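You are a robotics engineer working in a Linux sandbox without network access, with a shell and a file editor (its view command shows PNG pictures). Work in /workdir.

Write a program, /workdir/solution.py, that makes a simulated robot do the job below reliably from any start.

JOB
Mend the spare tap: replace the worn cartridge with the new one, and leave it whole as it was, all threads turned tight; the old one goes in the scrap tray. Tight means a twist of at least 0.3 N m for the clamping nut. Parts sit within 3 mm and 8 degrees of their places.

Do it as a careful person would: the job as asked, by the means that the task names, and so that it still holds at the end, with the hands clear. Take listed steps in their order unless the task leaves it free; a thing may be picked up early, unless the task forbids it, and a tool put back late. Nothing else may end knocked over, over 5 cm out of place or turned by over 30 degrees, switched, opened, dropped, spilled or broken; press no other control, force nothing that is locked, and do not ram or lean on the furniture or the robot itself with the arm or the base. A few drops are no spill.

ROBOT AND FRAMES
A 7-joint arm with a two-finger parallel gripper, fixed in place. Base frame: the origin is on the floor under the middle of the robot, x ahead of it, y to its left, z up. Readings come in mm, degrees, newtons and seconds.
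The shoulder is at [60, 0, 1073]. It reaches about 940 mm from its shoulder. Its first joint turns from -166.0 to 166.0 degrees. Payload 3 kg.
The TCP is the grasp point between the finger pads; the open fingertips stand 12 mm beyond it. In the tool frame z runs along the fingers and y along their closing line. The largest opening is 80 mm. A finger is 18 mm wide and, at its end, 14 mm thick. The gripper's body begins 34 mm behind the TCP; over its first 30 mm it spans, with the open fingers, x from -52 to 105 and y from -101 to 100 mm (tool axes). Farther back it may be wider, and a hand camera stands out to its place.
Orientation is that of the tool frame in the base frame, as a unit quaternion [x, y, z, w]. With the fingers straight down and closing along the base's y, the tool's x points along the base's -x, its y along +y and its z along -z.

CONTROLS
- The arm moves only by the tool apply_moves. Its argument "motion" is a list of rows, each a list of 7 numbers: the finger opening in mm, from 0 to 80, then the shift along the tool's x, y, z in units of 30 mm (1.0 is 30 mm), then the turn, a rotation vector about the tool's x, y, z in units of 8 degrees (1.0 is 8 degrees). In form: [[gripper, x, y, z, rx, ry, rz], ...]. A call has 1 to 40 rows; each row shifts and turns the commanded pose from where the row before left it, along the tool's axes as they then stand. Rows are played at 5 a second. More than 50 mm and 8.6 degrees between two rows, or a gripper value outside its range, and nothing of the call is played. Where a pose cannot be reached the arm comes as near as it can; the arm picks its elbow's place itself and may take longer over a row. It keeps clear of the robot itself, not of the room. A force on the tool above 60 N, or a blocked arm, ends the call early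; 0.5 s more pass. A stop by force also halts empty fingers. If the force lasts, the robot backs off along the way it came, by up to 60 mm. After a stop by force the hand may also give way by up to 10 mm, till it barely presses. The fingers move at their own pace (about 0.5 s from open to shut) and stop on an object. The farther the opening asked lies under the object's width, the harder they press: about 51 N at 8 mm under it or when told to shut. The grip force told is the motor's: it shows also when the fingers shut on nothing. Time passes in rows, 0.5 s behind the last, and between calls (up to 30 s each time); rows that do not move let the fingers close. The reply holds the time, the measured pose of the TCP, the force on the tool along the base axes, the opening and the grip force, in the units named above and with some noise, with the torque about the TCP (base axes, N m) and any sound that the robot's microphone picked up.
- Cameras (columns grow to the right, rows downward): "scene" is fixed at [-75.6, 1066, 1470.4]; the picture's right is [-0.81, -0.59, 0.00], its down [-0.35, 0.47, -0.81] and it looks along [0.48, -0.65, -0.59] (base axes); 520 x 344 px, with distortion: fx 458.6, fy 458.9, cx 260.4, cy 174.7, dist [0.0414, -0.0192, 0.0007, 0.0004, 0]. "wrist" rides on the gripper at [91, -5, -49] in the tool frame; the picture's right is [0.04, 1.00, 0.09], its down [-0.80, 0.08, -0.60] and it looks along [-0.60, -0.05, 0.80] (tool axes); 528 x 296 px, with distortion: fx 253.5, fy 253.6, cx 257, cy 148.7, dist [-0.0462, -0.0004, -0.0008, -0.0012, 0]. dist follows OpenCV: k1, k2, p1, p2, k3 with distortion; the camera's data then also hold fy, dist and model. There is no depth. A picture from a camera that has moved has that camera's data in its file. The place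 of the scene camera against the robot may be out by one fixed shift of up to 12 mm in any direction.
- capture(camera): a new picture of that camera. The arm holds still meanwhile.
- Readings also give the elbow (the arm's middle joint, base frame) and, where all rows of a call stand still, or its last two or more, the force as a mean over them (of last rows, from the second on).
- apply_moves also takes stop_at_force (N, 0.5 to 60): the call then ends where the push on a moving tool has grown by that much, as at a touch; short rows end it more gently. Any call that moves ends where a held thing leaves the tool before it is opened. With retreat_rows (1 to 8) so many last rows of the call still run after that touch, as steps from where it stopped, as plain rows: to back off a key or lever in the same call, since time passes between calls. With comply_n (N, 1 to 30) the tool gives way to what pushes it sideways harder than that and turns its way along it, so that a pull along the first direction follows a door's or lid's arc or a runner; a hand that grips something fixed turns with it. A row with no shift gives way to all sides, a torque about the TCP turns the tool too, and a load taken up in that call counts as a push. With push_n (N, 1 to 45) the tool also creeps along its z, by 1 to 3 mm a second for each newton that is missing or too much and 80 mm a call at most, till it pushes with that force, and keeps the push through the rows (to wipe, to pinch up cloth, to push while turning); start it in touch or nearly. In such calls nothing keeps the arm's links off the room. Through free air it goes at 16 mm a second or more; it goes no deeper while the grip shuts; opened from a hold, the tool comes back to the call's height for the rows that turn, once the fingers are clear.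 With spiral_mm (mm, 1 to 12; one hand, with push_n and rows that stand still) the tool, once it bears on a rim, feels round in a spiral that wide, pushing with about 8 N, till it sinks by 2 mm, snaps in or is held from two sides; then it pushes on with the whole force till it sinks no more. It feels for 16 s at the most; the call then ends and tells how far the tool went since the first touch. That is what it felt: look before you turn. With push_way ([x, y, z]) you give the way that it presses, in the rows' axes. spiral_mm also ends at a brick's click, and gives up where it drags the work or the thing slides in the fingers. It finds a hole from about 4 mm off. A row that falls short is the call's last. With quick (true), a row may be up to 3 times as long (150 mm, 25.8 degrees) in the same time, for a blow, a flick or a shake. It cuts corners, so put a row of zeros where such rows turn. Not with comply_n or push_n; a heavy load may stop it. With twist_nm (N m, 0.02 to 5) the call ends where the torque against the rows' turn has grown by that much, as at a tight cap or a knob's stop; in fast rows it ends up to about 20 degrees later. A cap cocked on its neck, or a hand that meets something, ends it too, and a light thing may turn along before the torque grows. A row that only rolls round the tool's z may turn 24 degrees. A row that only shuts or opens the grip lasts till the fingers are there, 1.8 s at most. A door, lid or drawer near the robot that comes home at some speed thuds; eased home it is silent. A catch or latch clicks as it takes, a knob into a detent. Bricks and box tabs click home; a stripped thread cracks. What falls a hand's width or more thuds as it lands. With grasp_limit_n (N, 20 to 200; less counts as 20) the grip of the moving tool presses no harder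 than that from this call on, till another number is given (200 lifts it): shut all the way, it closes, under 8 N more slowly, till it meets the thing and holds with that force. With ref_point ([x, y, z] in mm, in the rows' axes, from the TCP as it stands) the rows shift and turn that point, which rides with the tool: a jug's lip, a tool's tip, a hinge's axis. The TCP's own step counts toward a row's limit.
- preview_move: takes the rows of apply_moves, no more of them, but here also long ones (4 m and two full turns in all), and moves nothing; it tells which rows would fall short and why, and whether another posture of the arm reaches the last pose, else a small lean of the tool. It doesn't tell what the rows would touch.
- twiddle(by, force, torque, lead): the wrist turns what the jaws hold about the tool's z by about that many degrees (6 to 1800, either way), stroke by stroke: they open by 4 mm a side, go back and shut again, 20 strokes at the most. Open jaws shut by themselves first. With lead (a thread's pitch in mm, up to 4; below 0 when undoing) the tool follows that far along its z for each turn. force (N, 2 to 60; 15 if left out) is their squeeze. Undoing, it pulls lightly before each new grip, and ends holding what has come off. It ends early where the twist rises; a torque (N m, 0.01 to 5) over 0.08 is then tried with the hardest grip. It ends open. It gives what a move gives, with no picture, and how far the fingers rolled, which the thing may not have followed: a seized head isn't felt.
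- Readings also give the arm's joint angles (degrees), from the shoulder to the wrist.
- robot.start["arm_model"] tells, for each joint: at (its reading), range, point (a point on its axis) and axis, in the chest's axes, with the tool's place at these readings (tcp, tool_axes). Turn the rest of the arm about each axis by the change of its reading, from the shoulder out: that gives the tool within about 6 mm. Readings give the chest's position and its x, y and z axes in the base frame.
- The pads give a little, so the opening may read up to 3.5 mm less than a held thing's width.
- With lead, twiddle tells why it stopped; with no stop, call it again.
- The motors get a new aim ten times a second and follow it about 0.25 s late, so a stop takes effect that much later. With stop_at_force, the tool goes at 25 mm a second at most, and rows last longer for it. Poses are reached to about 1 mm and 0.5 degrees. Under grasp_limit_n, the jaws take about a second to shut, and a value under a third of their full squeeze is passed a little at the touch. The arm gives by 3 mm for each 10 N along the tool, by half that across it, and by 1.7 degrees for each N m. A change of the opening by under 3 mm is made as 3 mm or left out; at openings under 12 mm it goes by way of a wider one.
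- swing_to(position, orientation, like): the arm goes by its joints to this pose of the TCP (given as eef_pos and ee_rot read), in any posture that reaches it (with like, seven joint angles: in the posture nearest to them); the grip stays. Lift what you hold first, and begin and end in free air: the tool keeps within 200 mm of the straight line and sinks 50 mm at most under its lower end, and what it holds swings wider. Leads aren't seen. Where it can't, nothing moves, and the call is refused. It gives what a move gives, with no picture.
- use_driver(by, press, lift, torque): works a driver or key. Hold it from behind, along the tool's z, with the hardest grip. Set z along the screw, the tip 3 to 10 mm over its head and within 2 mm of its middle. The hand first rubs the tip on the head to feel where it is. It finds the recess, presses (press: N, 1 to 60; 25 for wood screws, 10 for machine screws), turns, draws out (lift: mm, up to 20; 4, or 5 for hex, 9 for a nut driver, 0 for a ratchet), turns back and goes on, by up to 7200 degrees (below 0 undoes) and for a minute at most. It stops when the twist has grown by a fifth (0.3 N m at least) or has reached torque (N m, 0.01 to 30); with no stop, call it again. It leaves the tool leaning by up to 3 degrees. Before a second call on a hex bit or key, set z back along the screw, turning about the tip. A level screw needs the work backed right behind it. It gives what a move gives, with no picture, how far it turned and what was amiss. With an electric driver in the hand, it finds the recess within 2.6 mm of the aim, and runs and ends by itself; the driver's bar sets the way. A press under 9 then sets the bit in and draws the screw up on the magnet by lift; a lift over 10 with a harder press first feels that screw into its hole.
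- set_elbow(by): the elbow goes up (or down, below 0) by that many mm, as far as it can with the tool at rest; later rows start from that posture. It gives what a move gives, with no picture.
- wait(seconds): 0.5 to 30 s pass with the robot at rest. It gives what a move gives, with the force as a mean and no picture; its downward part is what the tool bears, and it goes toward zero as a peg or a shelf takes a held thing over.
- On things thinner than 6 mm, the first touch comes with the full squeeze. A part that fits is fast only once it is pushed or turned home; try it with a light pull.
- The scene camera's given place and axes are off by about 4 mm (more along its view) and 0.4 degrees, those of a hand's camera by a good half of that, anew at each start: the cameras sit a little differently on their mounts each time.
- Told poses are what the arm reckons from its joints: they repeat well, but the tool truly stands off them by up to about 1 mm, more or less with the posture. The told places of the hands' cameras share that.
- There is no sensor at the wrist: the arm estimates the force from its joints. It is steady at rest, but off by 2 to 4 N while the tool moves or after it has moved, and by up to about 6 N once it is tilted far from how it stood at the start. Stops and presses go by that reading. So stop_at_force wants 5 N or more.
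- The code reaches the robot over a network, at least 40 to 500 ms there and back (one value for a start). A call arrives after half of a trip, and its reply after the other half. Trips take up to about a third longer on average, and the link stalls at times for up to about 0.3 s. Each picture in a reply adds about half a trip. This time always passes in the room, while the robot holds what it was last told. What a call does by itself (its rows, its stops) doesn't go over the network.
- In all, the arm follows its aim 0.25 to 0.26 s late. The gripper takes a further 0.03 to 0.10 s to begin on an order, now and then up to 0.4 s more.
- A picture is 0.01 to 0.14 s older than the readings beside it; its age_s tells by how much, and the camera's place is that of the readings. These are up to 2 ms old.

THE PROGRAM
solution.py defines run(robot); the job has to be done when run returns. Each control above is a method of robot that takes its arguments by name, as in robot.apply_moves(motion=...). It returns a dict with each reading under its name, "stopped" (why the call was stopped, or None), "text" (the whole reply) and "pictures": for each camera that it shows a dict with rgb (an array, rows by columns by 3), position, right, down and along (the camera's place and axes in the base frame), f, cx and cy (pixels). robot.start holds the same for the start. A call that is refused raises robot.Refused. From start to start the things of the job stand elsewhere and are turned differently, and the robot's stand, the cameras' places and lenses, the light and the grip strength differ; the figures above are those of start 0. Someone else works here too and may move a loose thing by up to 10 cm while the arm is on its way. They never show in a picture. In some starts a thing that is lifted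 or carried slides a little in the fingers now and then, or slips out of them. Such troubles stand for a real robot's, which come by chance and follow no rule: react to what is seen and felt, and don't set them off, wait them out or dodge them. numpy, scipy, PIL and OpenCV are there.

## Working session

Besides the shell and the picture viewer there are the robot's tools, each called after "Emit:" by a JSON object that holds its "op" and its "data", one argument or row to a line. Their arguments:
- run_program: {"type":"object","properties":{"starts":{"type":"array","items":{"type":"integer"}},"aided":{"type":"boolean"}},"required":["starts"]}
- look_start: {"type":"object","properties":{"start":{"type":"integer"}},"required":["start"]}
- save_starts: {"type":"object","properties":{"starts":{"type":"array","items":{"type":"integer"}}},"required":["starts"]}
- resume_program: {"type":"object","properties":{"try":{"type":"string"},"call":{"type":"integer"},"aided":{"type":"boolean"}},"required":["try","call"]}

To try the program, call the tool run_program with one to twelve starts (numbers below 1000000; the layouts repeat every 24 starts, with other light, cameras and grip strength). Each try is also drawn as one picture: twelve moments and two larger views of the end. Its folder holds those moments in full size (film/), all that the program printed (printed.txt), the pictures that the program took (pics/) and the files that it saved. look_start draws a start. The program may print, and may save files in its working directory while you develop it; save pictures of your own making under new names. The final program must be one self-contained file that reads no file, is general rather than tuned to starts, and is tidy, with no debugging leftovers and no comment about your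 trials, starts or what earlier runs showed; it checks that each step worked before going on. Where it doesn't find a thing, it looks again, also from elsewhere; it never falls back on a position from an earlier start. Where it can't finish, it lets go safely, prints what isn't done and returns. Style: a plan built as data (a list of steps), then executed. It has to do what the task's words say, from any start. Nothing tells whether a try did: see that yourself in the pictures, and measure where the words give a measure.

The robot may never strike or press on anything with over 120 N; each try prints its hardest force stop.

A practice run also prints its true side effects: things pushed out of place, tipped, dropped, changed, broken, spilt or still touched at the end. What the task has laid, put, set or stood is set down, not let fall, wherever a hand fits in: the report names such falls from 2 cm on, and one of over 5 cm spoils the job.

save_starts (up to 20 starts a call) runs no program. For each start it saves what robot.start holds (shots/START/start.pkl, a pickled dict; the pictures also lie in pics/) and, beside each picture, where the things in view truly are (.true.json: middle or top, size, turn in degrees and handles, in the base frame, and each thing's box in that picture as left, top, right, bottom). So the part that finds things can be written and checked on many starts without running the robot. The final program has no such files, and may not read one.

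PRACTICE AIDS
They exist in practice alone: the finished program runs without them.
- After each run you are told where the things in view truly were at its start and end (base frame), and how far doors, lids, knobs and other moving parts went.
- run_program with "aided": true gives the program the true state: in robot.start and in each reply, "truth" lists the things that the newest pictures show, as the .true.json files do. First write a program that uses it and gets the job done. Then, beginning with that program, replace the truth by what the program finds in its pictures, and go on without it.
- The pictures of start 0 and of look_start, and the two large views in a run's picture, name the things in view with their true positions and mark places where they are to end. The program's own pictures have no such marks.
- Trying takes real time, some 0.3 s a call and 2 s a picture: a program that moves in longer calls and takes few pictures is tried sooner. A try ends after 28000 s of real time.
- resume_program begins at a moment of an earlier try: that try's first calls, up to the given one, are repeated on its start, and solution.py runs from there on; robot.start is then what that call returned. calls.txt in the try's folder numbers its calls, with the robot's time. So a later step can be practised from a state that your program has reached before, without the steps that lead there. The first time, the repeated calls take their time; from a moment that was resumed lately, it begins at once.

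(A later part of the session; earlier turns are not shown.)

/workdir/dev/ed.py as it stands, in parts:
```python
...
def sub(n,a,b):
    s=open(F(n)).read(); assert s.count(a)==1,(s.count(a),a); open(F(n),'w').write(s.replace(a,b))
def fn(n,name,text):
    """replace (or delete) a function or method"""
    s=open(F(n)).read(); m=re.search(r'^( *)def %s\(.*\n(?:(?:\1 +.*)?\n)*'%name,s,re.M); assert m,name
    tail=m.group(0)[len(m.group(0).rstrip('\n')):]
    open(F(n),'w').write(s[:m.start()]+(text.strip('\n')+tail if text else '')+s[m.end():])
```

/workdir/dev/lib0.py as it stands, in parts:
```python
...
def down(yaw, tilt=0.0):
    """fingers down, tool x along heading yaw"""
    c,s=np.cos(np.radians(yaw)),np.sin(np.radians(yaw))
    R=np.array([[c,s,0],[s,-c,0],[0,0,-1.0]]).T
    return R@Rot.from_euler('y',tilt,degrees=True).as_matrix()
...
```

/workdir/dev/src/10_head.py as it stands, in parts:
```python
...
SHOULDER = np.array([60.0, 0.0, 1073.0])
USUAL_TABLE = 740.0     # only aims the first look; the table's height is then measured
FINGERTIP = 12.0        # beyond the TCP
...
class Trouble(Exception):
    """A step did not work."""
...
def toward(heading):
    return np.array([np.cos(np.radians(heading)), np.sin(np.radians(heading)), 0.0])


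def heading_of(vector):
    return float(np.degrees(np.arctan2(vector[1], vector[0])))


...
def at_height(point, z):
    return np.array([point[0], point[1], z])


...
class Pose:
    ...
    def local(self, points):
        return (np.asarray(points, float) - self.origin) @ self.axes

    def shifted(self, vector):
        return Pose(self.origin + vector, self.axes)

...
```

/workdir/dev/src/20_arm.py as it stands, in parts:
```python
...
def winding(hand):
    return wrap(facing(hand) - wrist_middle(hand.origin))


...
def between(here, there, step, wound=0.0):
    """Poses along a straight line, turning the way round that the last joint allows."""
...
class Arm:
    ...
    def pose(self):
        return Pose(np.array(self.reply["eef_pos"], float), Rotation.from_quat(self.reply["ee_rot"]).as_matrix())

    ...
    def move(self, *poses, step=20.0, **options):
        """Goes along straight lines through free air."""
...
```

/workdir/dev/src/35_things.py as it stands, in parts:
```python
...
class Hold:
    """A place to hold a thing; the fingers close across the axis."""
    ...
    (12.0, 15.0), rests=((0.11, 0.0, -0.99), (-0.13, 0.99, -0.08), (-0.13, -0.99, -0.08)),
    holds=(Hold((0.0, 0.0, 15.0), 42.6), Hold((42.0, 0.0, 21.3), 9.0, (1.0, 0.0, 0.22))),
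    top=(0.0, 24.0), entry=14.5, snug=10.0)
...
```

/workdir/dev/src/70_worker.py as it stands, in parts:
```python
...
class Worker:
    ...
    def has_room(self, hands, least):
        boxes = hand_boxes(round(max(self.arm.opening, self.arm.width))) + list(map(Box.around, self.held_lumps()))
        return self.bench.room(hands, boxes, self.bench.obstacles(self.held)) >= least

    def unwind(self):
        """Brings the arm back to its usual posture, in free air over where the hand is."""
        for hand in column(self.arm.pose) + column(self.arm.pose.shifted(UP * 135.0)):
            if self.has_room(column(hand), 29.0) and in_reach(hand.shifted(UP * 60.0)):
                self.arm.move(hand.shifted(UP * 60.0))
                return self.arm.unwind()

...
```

```bash
cd /workdir/dev; cat src/70_worker.py src/80_job.py
```

```text
# ---------------------------------------------------------------- looking, taking and setting down

@dataclass(frozen=True)
class Grasp:
    hand: Pose
    width: float
    opening: float
    room: float


def backed(hand, distance=65.0):
    return hand.shifted(-distance * hand.axes[:, 2])


def kept_over(hand, floor):
    """The hand, raised if need be so that its fingertips stay over that height."""
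    return hand.shifted(UP * max(0.0, floor - hand.world(hand_boxes(0)[0].corners)[:, 2].min()))


def column(hand):
    """Poses on the hand's way straight up."""
    return [hand.shifted(UP * height) for height in (0.0, 45.0, 90.0)]


def approach(hand):
    """Poses on the hand's way out from a thing."""
    return [hand, backed(hand, 30.0), *column(backed(hand))]


class Worker:
    """The arm with its camera, what it knows of the bench and what it holds."""

    PLAY = 16.0     # how much wider than a thing the fingers open
    SLIPPED = 0.75  # fingers that close to this share of a thing's width have lost it

    def __init__(self, robot):
        self.robot, self.arm = robot, Arm(robot)
        self.mount = self.arm.pose.inverse() @ View(robot.start["pictures"]["wrist"]).told
        self.camera_error = np.zeros(6)
        self.bench = self.held = self.held_width = self.grip = None

    def held_lumps(self):
        """What is in the fingers, in the hand's frame."""
        return [self.grip.world(self.bench.size * lump) for lump in self.held.shape.lumps] if self.held else []

    def has_room(self, hands, least):
        boxes = hand_boxes(round(max(self.arm.opening, self.arm.width))) + list(map(Box.around, self.held_lumps()))
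        return self.bench.room(hands, boxes, self.bench.obstacles(self.held)) >= least

    def unwind(self):
        """Brings the arm back to its usual posture, in free air over where the hand is."""
        for hand in column(self.arm.pose) + column(self.arm.pose.shifted(UP * 135.0)):
            if self.has_room(column(hand), 29.0) and in_reach(hand.shifted(UP * 60.0)):
                self.arm.move(hand.shifted(UP * 60.0))
                return self.arm.unwind()

    def travel(self, goal):
        """Goes up, across at a height that clears everything, and down."""
        if self.arm.askew:
            self.unwind()
        here = self.arm.pose
        for height in max(here.origin[2], goal.origin[2]) + np.arange(0.0, 320.0, 12.0):
            corners = [replace(pose, origin=at_height(pose.origin, height)) for pose in (here, goal)]
            across, down = between(*corners, 20.0, self.arm.wound), between(corners[1], goal, 20.0)
            if self.has_room(across, 18.0) and self.has_room(down, 2.0):
                return self.arm.move(*corners, goal)
        raise Trouble("there is no free way for the hand")

    def picture(self):
        view = View(self.robot.capture(camera="wrist")["pictures"]["wrist"])
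        view.remount(self.camera_error)
        for lump in [box.corners for box in hand_boxes(round(self.arm.width))[:4]] + self.held_lumps():
            view.cover(self.arm.pose.world(lump))
        return view

    def look(self, target, heading, distance, lean=0.0):
        """A view of the target, from as near to that heading, distance and lean as the hand can go."""
        if not self.held:
            self.arm.opening = 80.0
        changes = grid(span(120.0, 15.0), [0.0, 40.0, 80.0, 140.0], span(30.0, 10.0))
        for swing, farther, tip in changes[np.argsort(np.abs(changes) @ [1.0, 0.35, 1.6])]:
            axes = hand_down(heading + swing, lean + tip)
            hand = Pose(target - axes @ self.mount.world(np.array([0.0, -0.12, 1.0]) * (distance + farther)), axes)
            if in_reach(hand) and self.has_room(column(hand), 25.0):
                self.travel(hand)
                return self.picture()
        raise Trouble("the camera cannot be brought near")

    def look_round(self, swing=0.0):
        """Views of the tap and the table from several sides."""
        tap = self.bench.tap
        stations = (((110.0, 200.0, 0.0), 0.0, 370.0, 15.0), ((140.0, -80.0, 0.0), 15.0, 370.0, 15.0),
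                    ((0.0, 0.0, 45.0), -45.0, 280.0, 0.0), ((0.0, 0.0, 45.0), 45.0, 280.0, 0.0),
                    ((0.0, 0.0, 45.0), 135.0, 280.0, 0.0), ((100.0, 170.0, 0.0), 130.0, 350.0, 10.0))
        return [self.look(tap.world(target), tap.heading + heading + swing, distance, lean)
                for target, heading, distance, lean in stations]

    def take_stock(self, views):
        """Charts the table anew and notes where the loose things are."""
        bench = self.bench
        views = [bench.shade(view, bench.tap.origin) for view in views]
        bench.chart(views)
        for kind in dict.fromkeys([TRAY, NEW, *bench.places]):
            if kind is self.held or bench.mounted(kind):
                continue
            if kind not in bench.places or match(views, kind, bench.size, bench.places[kind]) < 0.3:
                for pose in bench.sightings(views, kind)[:1]:
                    bench.places[kind] = pose
        return views

    def guesses(self, kind):
        """Where to look for a thing: where it was, and then wherever views from afar suggest."""
        if kind in self.bench.places:
            yield self.bench.places[kind]
        for swing in (0.0, 35.0):
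            print(f"looking for the {kind.name}")
            yield from self.bench.sightings(self.take_stock(self.look_round(swing)), kind)[:3]

    def locate(self, kind):
        """Finds a loose thing and measures its pose from four sides; returns those views."""
        bench = self.bench
        for guess in self.guesses(kind):
            point = kind.middle(guess, bench.size)
            swings = np.array([132.0, 44.0, -44.0, -132.0]) * (1.0 if self.arm.wound > 0.0 else -1.0)
            views = [bench.shade(self.look(point, wrist_middle(point) + swing, 200.0), point) for swing in swings]
            mark, pose = bench.recognise(views, kind, point)
            if mark > SURE:
                bench.places[kind] = pose
                return views
        raise Trouble(f"the {kind.name} is nowhere to be seen")

    def still_there(self, kind):
        views, size = [self.picture()], self.bench.size
        pose = best_near(views, kind, size, [self.bench.places[kind]], grid(span(2.0, 0.5), span(2.0, 0.5), [0.0]))[0]
        return match(views, kind, size, pose) > 0.25

    def grasps(self, kind, holds, leans, play):
        """The ways to take a loose thing as it lies, with the fingers opened by so much more than its width."""
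        bench, pose = self.bench, self.bench.places[kind]
        obstacles, own = bench.obstacles(kind), pose.world(bench.size * kind.shape.skin)
        for hold in holds:
            point, axis, width = pose.world(np.multiply(hold.point, bench.size)), pose.axes @ hold.axis, hold.width * bench.size
            floor = max(own[:, 2].min() + 2.0, point[2] - FINGERTIP if pose.tilt < 20.0 else 0.0)
            headings = heading_of(axis) + np.array([0, 180]) if abs(axis[2]) < 0.94 else pose.heading + np.arange(0, 360, 10)
            boxes = hand_boxes(round(width + play))
            for heading, lean in product(headings, leans):
                hand = kept_over(Pose(point, hand_down(heading, lean)), floor)
                if in_reach(hand) and in_reach(backed(hand)) and bench.room(approach(hand)[:2], boxes, own) > 2.0:
                    room = bench.room(approach(hand), boxes, obstacles)
                    if room > 2.0:
                        yield Grasp(hand, width, width + play, room)

    def close_on(self, kind, width):
        opening = self.arm.opening
        self.arm.fingers(0.0)
        if abs(self.arm.width + 1.0 - width) > 6.0:
            self.arm.fingers(opening)
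            raise Trouble(f"the fingers did not close on the {kind.name}")
        grip = self.arm.pose.inverse() @ self.bench.places[kind]
        self.held, self.held_width = kind, self.arm.width
        self.arm.least_width = self.SLIPPED * self.arm.width
        self.grip = grip.shifted([0.0, -kind.middle(grip, self.bench.size)[1], 0.0])

    def take(self, kind, grasp):
        """Picks a loose thing up, unless it has been moved meanwhile; tells whether it did."""
        self.arm.opening = grasp.opening
        self.travel(backed(grasp.hand))
        if not self.still_there(kind):
            return False
        self.arm.close_in(grasp.hand)
        self.close_on(kind, grasp.width)
        self.arm.move(backed(grasp.hand), step=12.0)
        return True

    def open_up(self):
        self.held, self.arm.least_width = None, -np.inf
        self.arm.fingers(self.held_width + self.PLAY)

    def let_go(self):
        self.bench.places[self.held] = self.arm.pose @ self.grip
        self.open_up()
        self.arm.move(backed(self.arm.pose), step=12.0)

    def set_down(self, point, lean):
        """Sets the held thing down, if the hand has room and the place looks as expected; tells whether it did."""
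        bench, kind = self.bench, self.held
        boxes, obstacles = hand_boxes(round(self.arm.width + self.PLAY)), bench.obstacles(kind)
        in_tray, others = bench.under(TRAY, point), KDTree(obstacles[:, :2])
        options = []
        for swing in span(180.0, 15.0):
            pose = bench.resting(kind, hand_down(facing(self.arm.pose) + swing, lean) @ self.grip.axes, point)
            hand = kept_over(pose @ self.grip.inverse(), bench.table + 2.0)
            if in_reach(hand) and in_reach(hand.shifted(UP * 110.0)):
                apart = 30.0 if in_tray else others.query(pose.world(bench.size * kind.shape.skin)[:, :2])[0].min()
                room = min(apart, bench.room(approach(hand) + column(hand), boxes, obstacles))
                options += [(room - abs(swing) / 20.0, hand)] if room > 5.0 else []
        if not options:
            return False
        hand = max(options, key=lambda option: option[0])[1]
        self.travel(hand.shifted(UP * 90.0))
        if not (self.still_there(TRAY) if in_tray else self.looks_bare(point)):
            return False
        self.arm.move(hand.shifted(UP * 26.0), step=15.0)
        if not self.arm.touch(40.0):
            raise Trouble(f"nothing bears the {kind.name}")
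        self.let_go()
        return True

    def looks_bare(self, point):
        """Looks whether a spot is still free; what has been put there is noted as being in the way."""
        view = self.bench.shade(self.picture(), point)
        points = point + grid(span(27.0, 3.0), span(27.0, 3.0), [0.0])
        taken = view.shows(points) & ~view.bare(points)
        if taken.mean() > 0.08:
            self.bench.clutter = np.vstack([self.bench.clutter, *(points[taken] + UP * z for z in (20.0, 40.0, 60.0))])
        return taken.mean() <= 0.08

    def best_lean(self, kind, grip):
        """How far from standing a thing gripped this way can be set down, and the hand's lean for that."""
        options = []
        for lean in np.arange(-45.0, 76.0, 2.5):
            pose = self.bench.resting(kind, hand_down(0.0, lean) @ grip.axes, SHOULDER)
            if self.bench.room([pose @ grip.inverse()], hand_boxes(80)[2:], np.zeros((0, 3))) > 20.0:
                options.append((pose.tilt if pose.tilt < 45.0 else 45.0 + abs(pose.tilt - 90.0), lean))
        return min(options)

    def park(self):
        """Stands what is held on a free spot."""
        if self.held:
            lean = self.best_lean(self.held, self.grip)[1]
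            if not any(self.set_down(spot, lean) for spot in self.bench.free_spots(self.held)):
                raise Trouble(f"there is no free spot for the {self.held.name}")

    def take_somehow(self, kind):
        """Picks a thing up in the way that lets it be stood up best."""
        pose = self.bench.places[kind]
        holds = kind.holds[-1:] if kind is not HANDLE and 20.0 < pose.tilt < 160.0 else kind.holds
        leans = np.arange(-35.0, 66.0, 5.0)
        grasps = list(self.grasps(kind, holds, leans, self.PLAY)) or list(self.grasps(kind, holds, leans, self.PLAY / 2.0))
        if not grasps:
            raise Trouble(f"the fingers cannot get at the {kind.name}")
        return self.take(kind, min(grasps, key=lambda grasp: self.best_lean(kind, grasp.hand.inverse() @ pose)[0]
                                   - min(grasp.room, 12.0) - 0.1 * grasp.hand.tilt))

    def fetch(self, kind, seat):
        """Picks a thing up squarely, so that it can go on its seat; it is first moved or righted if need be."""
        for _ in range(6):
            self.park()
            views, pose = self.locate(kind), self.bench.places[kind]
            ready = pose.tilt < 3.0 and (kind is not NEW or with_key(views, pose, self.bench.size)[0] > 0.3)
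            grasps = [grasp for grasp in self.grasps(kind, kind.holds[:1], [0.0], self.PLAY)
                      if ready and grasp.room > 5.0 and in_reach(seat @ pose.inverse() @ grasp.hand)]
            if not grasps:
                self.take_somehow(kind)
            elif self.take(kind, max(grasps, key=lambda g: g.room - abs(wrap(facing(g.hand) - pose.heading)) / 20.0)):
                return
        raise Trouble(f"the {kind.name} could not be picked up")


# ---------------------------------------------------------------- the steps of the repair

class Fitter(Worker):
    """Each step can be begun again from wherever trouble has left things."""

    HOME = 1.2          # how far over its seat a part still counts as home
    TIGHT = 0.36        # N m: the least twist read on the nut that counts as tight
    AIMED_TWIST = 0.6   # N m

    def __init__(self, robot):
        super().__init__(robot)
        self.felt = {}      # how far over its nominal height each part was first felt

    def tap_guesses(self):
        """Where the tap may be, as the scene camera sees it; failing that, as the hand's camera does from above."""
        yield from likely_taps([View(self.robot.capture(camera="scene")["pictures"]["scene"])])
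        for heading in (60.0, 15.0, 105.0, -30.0, -75.0):
            start, high = heading_of(self.arm.pose.origin - SHOULDER), SHOULDER + UP * 70.0
            self.arm.move(replace(self.arm.pose, origin=at_height(self.arm.pose.origin, high[2])),
                          *(Pose(high + 420.0 * toward(way), hand_down(way + 180.0))
                            for way in np.linspace(start, heading, 5)))
            yield from likely_taps([self.picture()])

    def find_tap(self):
        """Finds the tap, the table's height, the wrist camera's true place and the loose things."""
        for guess in self.tap_guesses():
            self.bench, self.camera_error = Bench(guess, 1.0), np.zeros(6)
            views = self.look_round()
            poses = [guess.spun(angle) for angle in span(8.0, 2.0)]
            tap = best_near(views[2:5], TAP, 1.0, poses, grid(span(36.0, 4.0), span(36.0, 4.0), span(24.0, 4.0)))[0]
            self.fit_board(views, tap, 5.0)
            if match(views, TAP, self.bench.size, self.bench.tap) > SURE:
                break
        else:
            self.bench = None
            raise Trouble("the tap is nowhere to be seen")
        self.take_stock(views)
        self.fit_board(views, self.bench.tap.shifted(UP * (self.feel_table() - self.bench.table)), 0.02)
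        self.take_stock(views)

    def feel_table(self):
        self.arm.opening = 0.0
        for spot, swing in product(self.bench.free_spots(None), (0.0, 45.0, 90.0)):
            hand = Pose(spot + UP * (FINGERTIP + 5.0), hand_down(self.bench.tap.heading + swing))
            if in_reach(hand) and self.has_room(column(hand), 20.0):
                self.travel(hand.shifted(UP * 70.0))
                if self.looks_bare(spot) and self.arm.touch(95.0):
                    table = self.arm.height - FINGERTIP
                    self.arm.rise(60.0)
                    return table
        raise Trouble("the table was not felt")

    def fit_board(self, views, tap, height_spread):
        def arrange(numbers):
            for view in views:
                view.remount(self.camera_error + numbers[:6])
            pose = Pose.upright(tap.origin + numbers[6:9], tap.heading + numbers[9])
            return [(view, BOARD, pose, 1.0 + numbers[10]) for view in views]

        spread = [2.5, 2.5, 3.0, 0.3, 0.3, 0.3, 5.0, 5.0, height_spread, 3.0, 0.04]
        numbers = fit_lines(arrange, spread, (8.0, 6.0, 4.0, 3.0, 2.0, 1.5, 1.5))
        self.bench = Bench(*arrange(numbers)[0][2:])
        self.camera_error = self.camera_error + numbers[:6]

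    def over(self, foot, height, swing=0.0):
        """The hand on the tap's axis, that far over the foot of a part."""
        tap = self.bench.tap
        middle = wrist_middle(tap.origin)
        heading = middle + np.clip(wrap(tap.heading - middle) + swing, -130.0, 130.0)
        return Pose(at_height(tap.origin, foot.origin[2] + height), hand_down(heading))

    def seat_of(self, kind):
        """Where a part belongs, by the heights felt in taking the tap apart; the nut may not have sat tight then."""
        datum = self.felt.get(kind if kind in (HANDLE, DOME) else WORN, self.felt.get(DOME, 0.0))
        return self.bench.tap.shifted(UP * (SEATS.get(kind, SEATS[WORN]) * self.bench.size + datum))

    def standing_proud(self, kind):
        """How far a part on the tap is over its seat."""
        pose = self.arm.pose @ self.grip if kind is self.held else self.bench.places[kind]
        return pose.origin[2] - self.seat_of(kind).origin[2]

    def feel(self, kind, press=0.0):
        """Feels from above how far a part on the tap is over its seat; it may first press on it with some force."""
        seat = self.seat_of(kind)
        self.arm.opening, top = np.array(kind.top) * self.bench.size + [0.0, FINGERTIP]
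        hand = self.over(seat, top + kind.entry + 12.0)
        self.travel(hand)
        self.arm.trim(hand)
        self.arm.touch(kind.entry + 22.0)
        if press and self.arm.height - top - seat.origin[2] > -2.5:
            self.arm.work(-25.0, press)
        proud = self.arm.height - top - seat.origin[2]
        self.arm.rise(30.0)
        if proud < (-2.0 if kind is NUT and kind in self.felt else -5.0):
            del self.bench.places[kind]
            raise Trouble(f"the {kind.name} is not on the tap")
        self.bench.places[kind] = seat.shifted(UP * proud)
        return proud

    def hold_of(self, kind):
        return kind.holds[0].point[2] * self.bench.size, kind.holds[0].width * self.bench.size

    def grip_mounted(self, kind, swing=0.0):
        """Grips a part on the tap; returns how far the grip shows the tap's axis to be off."""
        height, width = self.hold_of(kind)
        hand = self.over(self.bench.places[kind], height, swing)
        self.arm.opening = width + self.PLAY
        self.travel(backed(hand, 45.0))
        self.arm.close_in(hand)
        before = self.arm.force
        self.close_on(kind, width)
        closing = self.arm.pose.axes[:, 1] * [1.0, 1.0, 0.0]
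        return closing * (closing @ (self.arm.pose.origin - hand.origin + GIVE * (self.arm.force - before)))

    def find_axis(self, kind):
        """Centres the tap's axis by gripping a round part from two sides."""
        for swing in (90.0, 0.0):
            self.bench.tap = self.bench.tap.shifted(self.grip_mounted(kind, swing))
            self.let_go()

    def regrip_nut(self, way):
        """Opens, rolls back as far as the wrist goes and grips the nut again."""
        height, width = self.hold_of(NUT)
        if self.held:
            self.open_up()
        self.arm.roll(self.arm.roll_left(-way))
        self.arm.trim(replace(self.over(self.bench.places[NUT], height), axes=hand_down(facing(self.arm.pose))))
        self.close_on(NUT, width)

    def turn_nut(self, way, step, **options):
        """One stroke; tells whether the twist ended it."""
        before = self.arm.wound
        stopped = self.arm.roll(self.arm.roll_left(way), step, **options)
        sunk = min(PITCH * (before - self.arm.wound) / 360.0, self.standing_proud(NUT) + 0.5)
        self.bench.places[NUT] = self.bench.places[NUT].shifted(-UP * sunk)
        return stopped

    def unscrew_nut(self):
        """Turns the nut till it follows a light pull."""
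        for _ in range(12):
            self.turn_nut(-1, 16.0)
            if self.arm.work(3.0, 9.0, 4.5):
                return
            self.regrip_nut(-1)
        raise Trouble("the nut does not come off")

    def pull_off(self, kind):
        """Gets a part off the tap and into the fingers."""
        self.feel(kind)
        if kind in SEATS:
            self.felt.setdefault(kind, self.bench.places[kind].origin[2] - self.bench.table - SEATS[kind] * self.bench.size)
        self.grip_mounted(kind, {HANDLE: 180.0, NUT: -90.0}.get(kind, 0.0))
        if kind is NUT:
            self.unscrew_nut()
        clear = self.arm.pose.shifted(UP * (kind.entry + 18.0))
        if not self.arm.work(16.0, 50.0):
            raise Trouble(f"the {kind.name} is stuck")
        self.arm.move(clear, step=6.0)

    def take_off(self, kind):
        """Takes a part off the tap and leaves it at a known place on the table."""
        if self.bench.mounted(kind) and not self.held:
            self.pull_off(kind)
        if self.held:
            self.park()
        else:
            self.locate(kind)

    def in_tray(self, kind):
        """Finds the tray; tells whether the part lies in it."""
        bench, views = self.bench, self.locate(TRAY)
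        spots = [] if bench.mounted(kind) else blobs(views, kind, cells_round(bench.places[TRAY], 70.0))
        return any(bench.under(TRAY, spot, 10.0) for spot in spots)

    def scrap(self, kind):
        """Takes a part off the tap and sets it down in the scrap tray."""
        for _ in range(4):
            if not self.held and self.in_tray(kind):
                return
            if self.bench.mounted(kind) and not self.held:
                self.pull_off(kind)
            elif not self.held:
                self.locate(kind)
                self.take_somehow(kind)
            if self.held and not self.set_down(self.bench.places[TRAY].origin, self.best_lean(kind, self.grip)[1]):
                self.park()
        raise Trouble(f"the {kind.name} is not in the tray")

    def offer_up(self, kind):
        """Fetches a part, from the tap too if it sits there amiss, and lowers it on the tap as far as it slides."""
        if self.bench.mounted(kind) and not self.held:
            self.pull_off(kind)
        seat = self.seat_of(kind)
        self.fetch(kind, seat)
        hand = (seat @ self.grip.inverse()).shifted(UP * (kind.entry * self.bench.size + 5.0))
        self.travel(hand.shifted(UP * 20.0))
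        self.arm.close_in(hand, 0.5)
        self.arm.touch(kind.entry + 12.0)
        if self.standing_proud(kind) > kind.snug:
            self.arm.stay(push_n=10.0, spiral_mm=3.0)
            self.arm.stay(6, push_n=2.0)
        if self.standing_proud(kind) > kind.snug:
            self.arm.rise(kind.entry + 10.0, 5.0)
            raise Trouble(f"the {kind.name} does not go on")

    def point_lever(self):
        """Looks where the lever points, and turns it to the tap's front within the handle's play on the stem."""
        bench = self.bench
        views = [self.look(bench.tap.world([45.0, 0.0, 148.0]), bench.tap.heading + swing, 190.0) for swing in (-50.0, 50.0)]
        poses = [self.seat_of(HANDLE).spun(angle) for angle in span(12.0, 1.0)]
        pose = best_near(views, HANDLE, bench.size, poses, grid([0.0], [0.0], span(2.0, 1.0)))[0]
        astray = wrap(refine(views, HANDLE, bench.size, pose, [0.5, 0.5, 1.0, 0.5, 0.5, 3.0]).heading - bench.tap.heading)
        if abs(astray) > 2.0:
            self.grip_mounted(HANDLE, 180.0)
            self.arm.roll(astray, 0.5, twist_nm=0.4)
            self.let_go()

    def press_on(self, kind):
        self.offer_up(kind)
        self.arm.work(-20.0, 9.0)
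        self.let_go()
        if kind is HANDLE:
            self.point_lever()
        if all(self.feel(kind, press) > self.HOME for press in (46.0, 50.0)):
            raise Trouble(f"the {kind.name} is not home")

    def nip_up(self, idle):
        """Turns the nut on by small steps till it bears the twist aimed at; returns the twist that it bore."""
        self.regrip_nut(1)
        twists = [0.0] * 3
        while len(twists) < 30 and sorted(twists)[-3] < self.AIMED_TWIST:
            self.arm.roll(1.5 if twists[-1] < self.AIMED_TWIST else 0.5)
            twists.append(self.arm.twist - idle)
        self.open_up()
        return sorted(twists)[-3]

    def screw_on(self, kind):
        self.offer_up(kind)
        self.bench.places[kind] = self.arm.pose @ self.grip
        idle, twist = [], 0.0
        while twist < self.TIGHT and len(idle) < 10:
            self.regrip_nut(1)
            self.arm.rise(-2.5)
            stiff = self.turn_nut(1, 12.0, twist_nm=0.4)
            self.open_up()
            idle.append(self.arm.twist)
            if stiff or len(idle) > 6:
                twist = self.nip_up(np.mean(idle))
        self.arm.rise(65.0)
        if twist < self.TIGHT or self.feel(kind) > self.HOME:
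            raise Trouble("the nut is not tight on its seat")
        print(f"the nut bore a twist of {twist:.2f} N m")

    def stand_clear(self):
        if self.bench:
            self.travel(self.over(self.bench.tap, 290.0))

    def recover(self):
        """Gets the hand free after trouble, and notes what has become of the part that it held."""
        kind, bench = self.held, self.bench
        self.arm.stay(3)
        if kind in (NEW, WORN) and 5.0 < self.arm.width < self.SLIPPED * self.held_width:    # caught again by its stem
            self.grip, self.held_width = self.grip @ Pose.upright(UP * -17.0), self.arm.width
        if kind:
            pose = self.arm.pose @ self.grip
            if self.arm.width < self.SLIPPED * self.held_width:
                self.let_go()
                bench.places[kind] = (self.seat_of(kind) if bench.off_axis(pose) < 60.0
                                      else bench.resting(kind, turn(UP * pose.heading), pose.origin))
            elif bench.off_axis(pose) < 15.0 and self.standing_proud(kind) < kind.snug:
                self.let_go()
        self.arm.rise(30.0, 8.0)


# ---------------------------------------------------------------- the plan

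ATTEMPTS = 6
PLAN = [
    ("find the tap and the loose things", Fitter.find_tap),
    ("pull the handle off and put it aside", Fitter.take_off, HANDLE),
    ("find the tap's axis", Fitter.find_axis, DOME),
    ("pull the dome off and put it aside", Fitter.take_off, DOME),
    ("unscrew the nut and put it aside", Fitter.take_off, NUT),
    ("put the worn cartridge in the scrap tray", Fitter.scrap, WORN),
    ("press the new cartridge in", Fitter.press_on, NEW),
    ("screw the nut tight", Fitter.screw_on, NUT),
    ("press the dome on", Fitter.press_on, DOME),
    ("press the handle on", Fitter.press_on, HANDLE),
    ("take the hand away", Fitter.stand_clear),
]
RETREAT = [
    ("get the hand free", Fitter.recover),
    ("set down what is held", Fitter.park),
    ("take the hand away", Fitter.stand_clear),
]


def carry_out(fitter, title, action, *arguments):
    """Does one step, beginning it again after trouble; tells whether it got done."""
    for attempt in range(ATTEMPTS):
        try:
            if attempt:
                fitter.recover()
            action(fitter, *arguments)
            return True
        except Trouble as trouble:
            print(f"{title}: {trouble}")
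    return False


def run(robot):
    fitter = Fitter(robot)
    for number, step in enumerate(PLAN):
        if not carry_out(fitter, *step):
            for last_step in RETREAT:
                carry_out(fitter, *last_step)
            print("not done:", "; ".join(title for title, *_ in PLAN[number:]))
            return
    print("the tap is mended")
```

```bash
cd /workdir/dev; for f in dbg.py x2.py x3.py dr.sh sm.sh ed.py rs.py rs_.py dv.py; do echo "=== $f"; cut -c1-200 $f | head -120; done; ls /workdir /workdir/tries 2>/dev/null | head -80
```

```text
=== dbg.py


# ---- development hooks
import pickle, time, functools, traceback
LOG=open('log.txt','w'); TRUTH={}; N=[0]; STACK=[]; KEEP=True
np.set_printoptions(precision=1,suppress=True,linewidth=200)
def log(*a): print(*a,file=LOG,flush=True)
_print=print
def print(*a,**k):
    _print(*a,**k)
    if 'file' not in k: _print('PRINT',*a,file=LOG,flush=True)
_call=Arm.call
def _logged(self,control,**kw):
    try: return _call(self,control,**kw)
    finally:
        o=self.reply; N[0]+=1
        keys=('clock','eef_pos','ee_rot','force:','torque','width','grip_force','joint','elbow','chest','mean')
        ex=[l[:110].replace('the force on the tool changed by as much as was asked','force').split('; the comm')[0] for l in o['text'].split('\n') if not l.startswith(keys)]
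        log('    #%d'%N[0],*[f'{k[:4]}={len(v) if k=="motion" else v}' for k,v in kw.items()],'t%.0f'%o['clock'],o['eef_pos'],'h%.0f q%.0f j%.0f l%.0f'%(facing(self.pose),self.wound,o['joint angles'][
Arm.call=_logged
NAMES={'handle':'mixer handle','dome':'dome cover','nut':'clamping nut'}
def true_pose(kind,size):
    t=TRUTH.get(NAMES.get(kind.name,kind.name))
    if not t: return None,None
    off={'handle':34.9*size,'new cartridge':1.1,'worn cartridge':1.1}.get(kind.name,0); H={'handle':35.5,'dome':24.9,'nut':13.4,'scrap tray':21/size}.get(kind.name,59.5)*size
    return Pose.upright(at_height(np.array(t['centre'])-off*toward(t['yaw']-90),(t['centre'][2]+sum(t['foot_top_z']))/3-H/2),t['yaw']-90),t['tilt']
def show(v):
    if isinstance(v,Kind): return v.name
    if isinstance(v,Pose): return '%s h%.1f t%.0f'%(v.origin,v.heading,v.tilt)
    if isinstance(v,Grasp): return 'G(%s f%.0f room %.0f)'%(show(v.hand),facing(v.hand),v.room)
    if isinstance(v,(list,tuple)): return '' if v and isinstance(v[0],View) else '('+', '.join(map(show,v[:3]))+')'
    if isinstance(v,float): return '%.2f'%v
    return str(v)
def trace(cls,name,after=None):
    f=getattr(cls,name,None)
    if f is None: return
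    @functools.wraps(f)
    def g(self,*a,**k):
        STACK.append(name); t=time.process_time()
        if cls is not Bench: log('>',name,*map(show,a))
        try: r=f(self,*a,**k)
        finally: STACK.pop()
        if r is not None or after: log('<',name,show(a[1]) if cls is Bench else '',show(r),after(self,a,r) if after else '','cpu%.0f'%(time.process_time()-t))
        return r
    setattr(cls,name,g)
    for i,s in enumerate(PLAN):
        if s[1] is f: PLAN[i]=(s[0],g,*s[2:])
def versus(w,kind,pose):
    p,t=true_pose(kind,w.bench.size)
    return '' if p is None else 'TRUE-est %s yaw %.1f tilt %s'%(p.origin-pose.origin,wrap(p.heading-pose.heading),t)
class Spy:
    def __init__(s,r): s.r=r
    def __getattr__(s,n): return getattr(s.r,n)
    def capture(s,**k):
        s.last=s.r.capture(**k); N[0]+=1; s.seen={}
        for t in s.last.pop('truth',None) or []: s.seen.setdefault(t['name'],{}).update(t)
        TRUTH.update(s.seen); return s.last
    def preview_move(s,**k):
        N[0]+=1; o=s.r.preview_move(**k); log('    #%d preview'%N[0],o['text'][:200]); return o
_picture=Worker.picture
def picture(self):
    v=_picture(self)
    if KEEP: pickle.dump(dict(pic=self.robot.last['pictures']['wrist'],truth=self.robot.seen,p=self.arm.pose.origin,R=self.arm.pose.axes,w=self.arm.width,error=self.camera_error,clear=v.clear,tap=(sel
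    if self.held and self.robot.seen: log('  HELD',self.held.name,versus(self,self.held,self.arm.pose@self.grip))
    return v
Worker.picture=picture
for n in 'unwind point_lever pull_off nip_up offer_up take take_somehow still_there looks_bare look_round grip_mounted recover in_tray feel'.split(): trace(Fitter,n)
trace(Fitter,'locate',lambda w,a,r:versus(w,a[0],w.bench.places[a[0]])+(' key %.2f'%with_key(r,w.bench.places[NEW],w.bench.size)[0] if a[0] is NEW else ''))
trace(Fitter,'find_axis',lambda w,a,r:versus(w,DOME,w.bench.tap.shifted(UP*97*w.bench.size)))
trace(Fitter,'fit_board',lambda w,a,r:'%s %s size %.3f cam %s'%(show(w.bench.tap),versus(w,DOME,w.bench.places[DOME]),w.bench.size,w.camera_error))
trace(Bench,'recognise')
_proud=Fitter.standing_proud
def _p(self,kind):
    r=_proud(self,kind); log('  proud %.1f'%r); return r
Fitter.standing_proud=_p

KINDS={k.name:k for k in (TAP,TRAY,HANDLE,DOME,NUT,NEW,WORN)}
import io
class Saver(pickle.Pickler):
    def persistent_id(s,o):
        if isinstance(o,Kind): return ('K',o.name)
        if isinstance(o,Pose): return ('P',o.origin.tolist(),o.axes.tolist())
class Loader(pickle.Unpickler):
    def persistent_load(s,i): return KINDS[i[1]] if i[0]=='K' else Pose(np.array(i[1]),np.array(i[2]))
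RESUME=None; LAST=99
_carry=carry_out
def carry_out(f,title,*a):
    global RESUME
    number=next((i for i,s in enumerate(PLAN) if s[0]==title),50)
    if RESUME:
        d=Loader(io.BytesIO(RESUME)).load()
        if number<d['number']: return True
        RESUME=None; f.__dict__.update(d['f']); f.bench=Bench.__new__(Bench); f.bench.__dict__.update(d['b']); f.arm.opening=d['o']; N[0]=d['n']
    if LAST<number<50: return True
    log('==== STEP',number,title,'call',N[0])
    if f.bench: Saver(open('step%d.state'%number,'wb')).dump(dict(number=number,n=N[0],o=f.arm.opening,b=f.bench.__dict__,f={k:v for k,v in f.__dict__.items() if k not in('robot','arm','bench')}))
    return _carry(f,title,*a)
_run=run
def run(robot):
    try: _run(Spy(robot))
    except Exception: log(traceback.format_exc()); _print(traceback.format_exc()[-150:])
    log('CPU',time.process_time())
=== x2.py
def drill(f):
    rng=np.random.default_rng(SEED)
    for kind in ORDER:
        def get(f):
            f.fetch(kind,f.seat_of(kind))
        n=N[0]
        if not _carry(f,'get '+kind.name,get): _carry(f,'park',Fitter.park); continue
        def fall(f):
            if not f.held: return
            here=f.arm.pose; u=rng.uniform(0,.75)
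            f.travel(Pose(at_height(here.origin*(1-u)+u*f.bench.tap.origin,f.bench.table+185),hand_down(facing(here),rng.choice(LEANS))))
            f.arm.fingers(f.arm.width+10); f.arm.least_width=-99; f.arm.fingers(0); f.recover()
            if f.bench.mounted(kind): f.bench.places[kind]=f.bench.resting(kind,np.eye(3),f.arm.pose.origin+30*toward(f.bench.tap.heading))
        _carry(f,'fall',fall); n=N[0]; log('DROPPED',kind.name)
        ok=_carry(f,'regain '+kind.name,get); log('REGAINED',kind.name,ok,N[0]-n)
        if ok: f.picture()
        _carry(f,'park',Fitter.park)
ATTEMPTS=2
_print0=_print
def print(*a,**k): _print0(*a,**k) if 'file' in k else _print0('PRINT',*a,file=LOG,flush=True)
PLAN[6]=(PLAN[6][0],drill)
=== x3.py
SEED=1; LEANS=[0,25,45]; ORDER=[NEW,NUT,DOME,HANDLE]*2
=== dr.sh
#!/bin/sh
awk '/< recognise/{m=$0;sub(/.*\(/,"",m);sub(/,.* t/," t",m);sub(/\).*/,"",m)} /DROPPED/{on=1;printf "\n%s: ",$0;next} /REGAINED/{printf "%s",$0;on=0;next} /PRINT/{printf "%s; ",$0} on&&/< locate/{s=$
=== sm.sh
#!/bin/sh
# short summary of runs
for d in /workdir/runs/$1_start*; do echo "## ${d##*/}"; grep -E "< locate|< find_axis|HELD|> unwind|> locate|> grip_mounted handle" $d/log.txt | awk '/> locate/{n=$3;next} /unwind/{u++;next} /grip_mo
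=== ed.py
import re,glob
def F(n): return glob.glob(f'/workdir/dev/src/{n}_*.py')[0] if isinstance(n,int) else '/workdir/dev/'+n
def sub(n,a,b):
    s=open(F(n)).read(); assert s.count(a)==1,(s.count(a),a); open(F(n),'w').write(s.replace(a,b))
def fn(n,name,text):
    """replace (or delete) a function or method"""
    s=open(F(n)).read(); m=re.search(r'^( *)def %s\(.*\n(?:(?:\1 +.*)?\n)*'%name,s,re.M); assert m,name
    tail=m.group(0)[len(m.group(0).rstrip('\n')):]
    open(F(n),'w').write(s[:m.start()]+(text.strip('\n')+tail if text else '')+s[m.end():])
=== rs.py
import sys,zlib,base64,re
run,n=sys.argv[1],int(sys.argv[2]); b=open(f'/workdir/runs/{run}/step{n}.state','rb').read()
open('/workdir/dev/rs_.py','w').write('import zlib,base64\nRESUME=zlib.decompress(base64.b64decode(%r)); LAST=%s\n'%(base64.b64encode(zlib.compress(b)).decode(),sys.argv[3] if len(sys.argv)>3 else 99)
print(re.search(r'==== STEP %d .*'%n,open(f'/workdir/runs/{run}/log.txt').read()).group(0))
=== rs_.py
import zlib,base64
RESUME=zlib.decompress(base64.b64decode('eJxs1wk4Fe//+H+ypizJUmixlKWEEpLlVSlCiiIkZAvJLkuIypmZQ1JR4VSWFCokSZJdiIjSetqQXZSktPjN+/3+frrv/3X9dV3JYybnPvfcM+d+xnCniPJw/PsVlayUwOsbctDFPTDZjDeB0zfZ7EoCp1+yMez
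=== dv.py
import glob,pickle,json,sys,time
for _f in sorted(glob.glob('/workdir/dev/src/*.py')): exec(compile(open(_f).read(),_f,'exec'))
def load(f):
    d=pickle.load(open(f,'rb')); v=View(d['pic']); v.hand=Pose(d['p'],d['R']); [v.cover(v.hand.world(b.corners)) for b in hand_boxes(round(d.get('w',80)))[:4]]; v.remount(d.get('error',np.zeros(6))); 
def views(run,tag): return [load(f) for f in sorted(glob.glob(f'/workdir/runs/{run}/[0-9]*[0-9]_{tag}.pkl'))]
def truth(s):
    T={}
    for c in('scene','wrist'):
        for t in json.load(open(f'/workdir/shots/{s}/pics/000_{c}.true.json'))['things']: T.setdefault(t['name'],{}).update(t)
    return T
def tap_truth(s):
    T=truth(s); tz=(T['scrap tray']['top'][2]-3.8+T['new cartridge']['foot_top_z'][0])/2
    return Pose.upright(at_height(T['dome cover']['centre'],tz),T['dome cover']['yaw']-90),(T['mixer handle']['size'][1]+T['mixer handle']['foot_top_z'][1]-tz)/(112.5+159.6)
def overlay(v,items,half=60,sc=3,at=None):
    c=np.nan_to_num(v.project(items[0][1].world([0,0,12]) if at is None else at)); M=np.array([[sc,0,sc*(half-c[0])],[0,sc,sc*(half-c[1])]])
    im=cv2.warpAffine(v.rgb,M,(2*half*sc,)*2,flags=cv2.INTER_CUBIC); im=np.clip(im*min(2,130/(1+np.median(v.grey))),0,255).astype(np.uint8)
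    for sh,pose,size in items:
        p,n=v.lines_of(sh,pose,size)
        for q in v.project(pose.world(p*size)): cv2.circle(im,tuple(np.int32((M@np.r_[q,1])*8)),7,(0,255,0),-1,cv2.LINE_AA,3)
    return im
def sheet(ims,cols,f='/tmp/a.png'):
    ims=list(ims)
    while len(ims)%cols: ims.append(ims[0]*0)
    cv2.imwrite(f,np.vstack([np.hstack(ims[i:i+cols]) for i in range(0,len(ims),cols)])[:,:,::-1])
np.set_printoptions(precision=2,suppress=True,linewidth=180)
def new_sets(first='018',name='new cartridge'):
    import os
    for r in sorted(os.listdir('../runs')):
        if r<first: continue
        V=views(r,'locate'); n=3 if r<'021' else 4
        for i in range(0,len(V)-n+1,n):
            W=V[i:i+n]; t=next((v.truth[name] for v in W if name in v.truth),None)
            if not t: continue
            size=W[0].d['tap'][2]; p=Pose.upright(at_height(np.array(t['centre'])-1.1*toward(t['yaw']-90),W[0].d['tap'][0][2]),t['yaw']-90)
            if max(np.linalg.norm(v.project(p.world([0,0,24]))-[257,118]) for v in W)>30: continue
            b=Bench(Pose.upright(*W[0].d['tap'][:2]),size); b.places={}
            yield r,i,[b.shade(v,p.origin+UP*24) for v in W],p,size,t,b
KINDS={k.name:k for k in (TAP,TRAY,HANDLE,DOME,NUT,NEW,WORN)}
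class Loader(pickle.Unpickler):
    def persistent_load(s,i): return KINDS[i[1]] if i[0]=='K' else Pose(np.array(i[1]),np.array(i[2]))
def state(run,n):
    d=Loader(open(f'/workdir/runs/{run}/step{n}.state','rb')).load()
    f=Fitter.__new__(Fitter); f.__dict__.update(d['f']); f.bench=Bench.__new__(Bench); f.bench.__dict__.update(d['b']); return f
def plan_view(b,V=None,sc=3):
    im=np.dstack([np.clip(b.margin*3+40*(b.margin>0),0,255)]*3) if V is None else np.dstack([mean_over(V,b.cells,lambda v:v.read(v.rgb[...,c],b.cells)) for c in range(3)])
    im=cv2.resize(im.astype(np.uint8),None,fx=sc,fy=sc,interpolation=cv2.INTER_NEAREST)
    if V is None:
        for q in (b.tap.local(b.obstacles())-b.tap.local(b.cells[0,0]))/CELL*sc: cv2.circle(im,(int(q[1]),int(q[0])),0,(255,0,0))
    return im
/workdir:
__pycache__
dev
pics
runs
shots
solution.py
start0
```

```bash
cd /workdir/dev; cat > /tmp/p.py <<'EOF'
import sys; sys.path.insert(0,'/workdir/dev')
from ed import *
sub(35,"Hold((42.0, 0.0, 21.3), 9.0, (1.0, 0.0, 0.22))","Hold((42.0, 0.0, 21.3), 17.5, (1.0, 0.0, 0.22))")
fn(20,'in_reach','''
def stretch(hand):
    """How far the wrist is from the shoulder."""
    wrist = hand.local(SHOULDER) + [0.0, 0.0, 207.0]
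    return np.hypot(np.hypot(wrist[0], wrist[1]) - 88.0, wrist[2])


def in_reach(*hands):
    return all(235.0 < stretch(hand) < ARM_LENGTH and abs(winding(hand)) < 142.0 for hand in hands)


def drawn_in(hand):
    """The hand, brought toward the robot if the arm is too short for it."""
    return hand.shifted(toward(heading_of(SHOULDER - hand.origin)) * max(0.0, stretch(hand) - ARM_LENGTH))
''')
sub(10,"USUAL_TABLE =","ARM_LENGTH = 708.0      # from the shoulder to the wrist, with the elbow still a little bent\nUSUAL_TABLE =")
fn(70,'travel','''
    def travel(self, goal):
        """Goes up, across at a height that clears everything, and down."""
        if self.arm.askew:
            self.unwind()
        here = self.arm.pose
        for height in max(here.origin[2], goal.origin[2]) + np.arange(0.0, 320.0, 12.0):
            corners = [replace(pose, origin=at_height(pose.origin, height)) for pose in (here, goal)]
            across = [drawn_in(hand) for hand in corners[:1] + between(*corners, 19.0, self.arm.wound)]
            if self.has_room(across[1:], 18.0) and self.has_room(between(across[-1], goal, 20.0), 2.0):
                return self.arm.move(*across, goal)
        raise Trouble("there is no free way for the hand")
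''')
EOF
python /tmp/p.py; cat sm.sh
```

```text
#!/bin/sh
# short summary of runs
for d in /workdir/runs/$1_start*; do echo "## ${d##*/}"; grep -E "< locate|< find_axis|HELD|> unwind|> locate|> grip_mounted handle" $d/log.txt | awk '/> locate/{n=$3;next} /unwind/{u++;next} /grip_mounted/{g++;next} {if($1=="HELD"){if($NF>2)print;next}; sub(/cpu.*/,""); sub(/< locate +TRUE-est/,n); sub(/< find_axis.*TRUE-est/,"axis"); sub(/ tilt 0/,""); gsub(/ +/," "); printf "%s; ",$0} END{print "unwinds",u,"handle grips",g}'; awk '/> offer_up/{n=$3;f=1} /  proud/&&f{printf "%s %s; ",n,$2;f=0} /< feel/{s=s" "$3} /spir=/{printf "SPIRAL "} END{print "feels",s}' $d/log.txt; done
```

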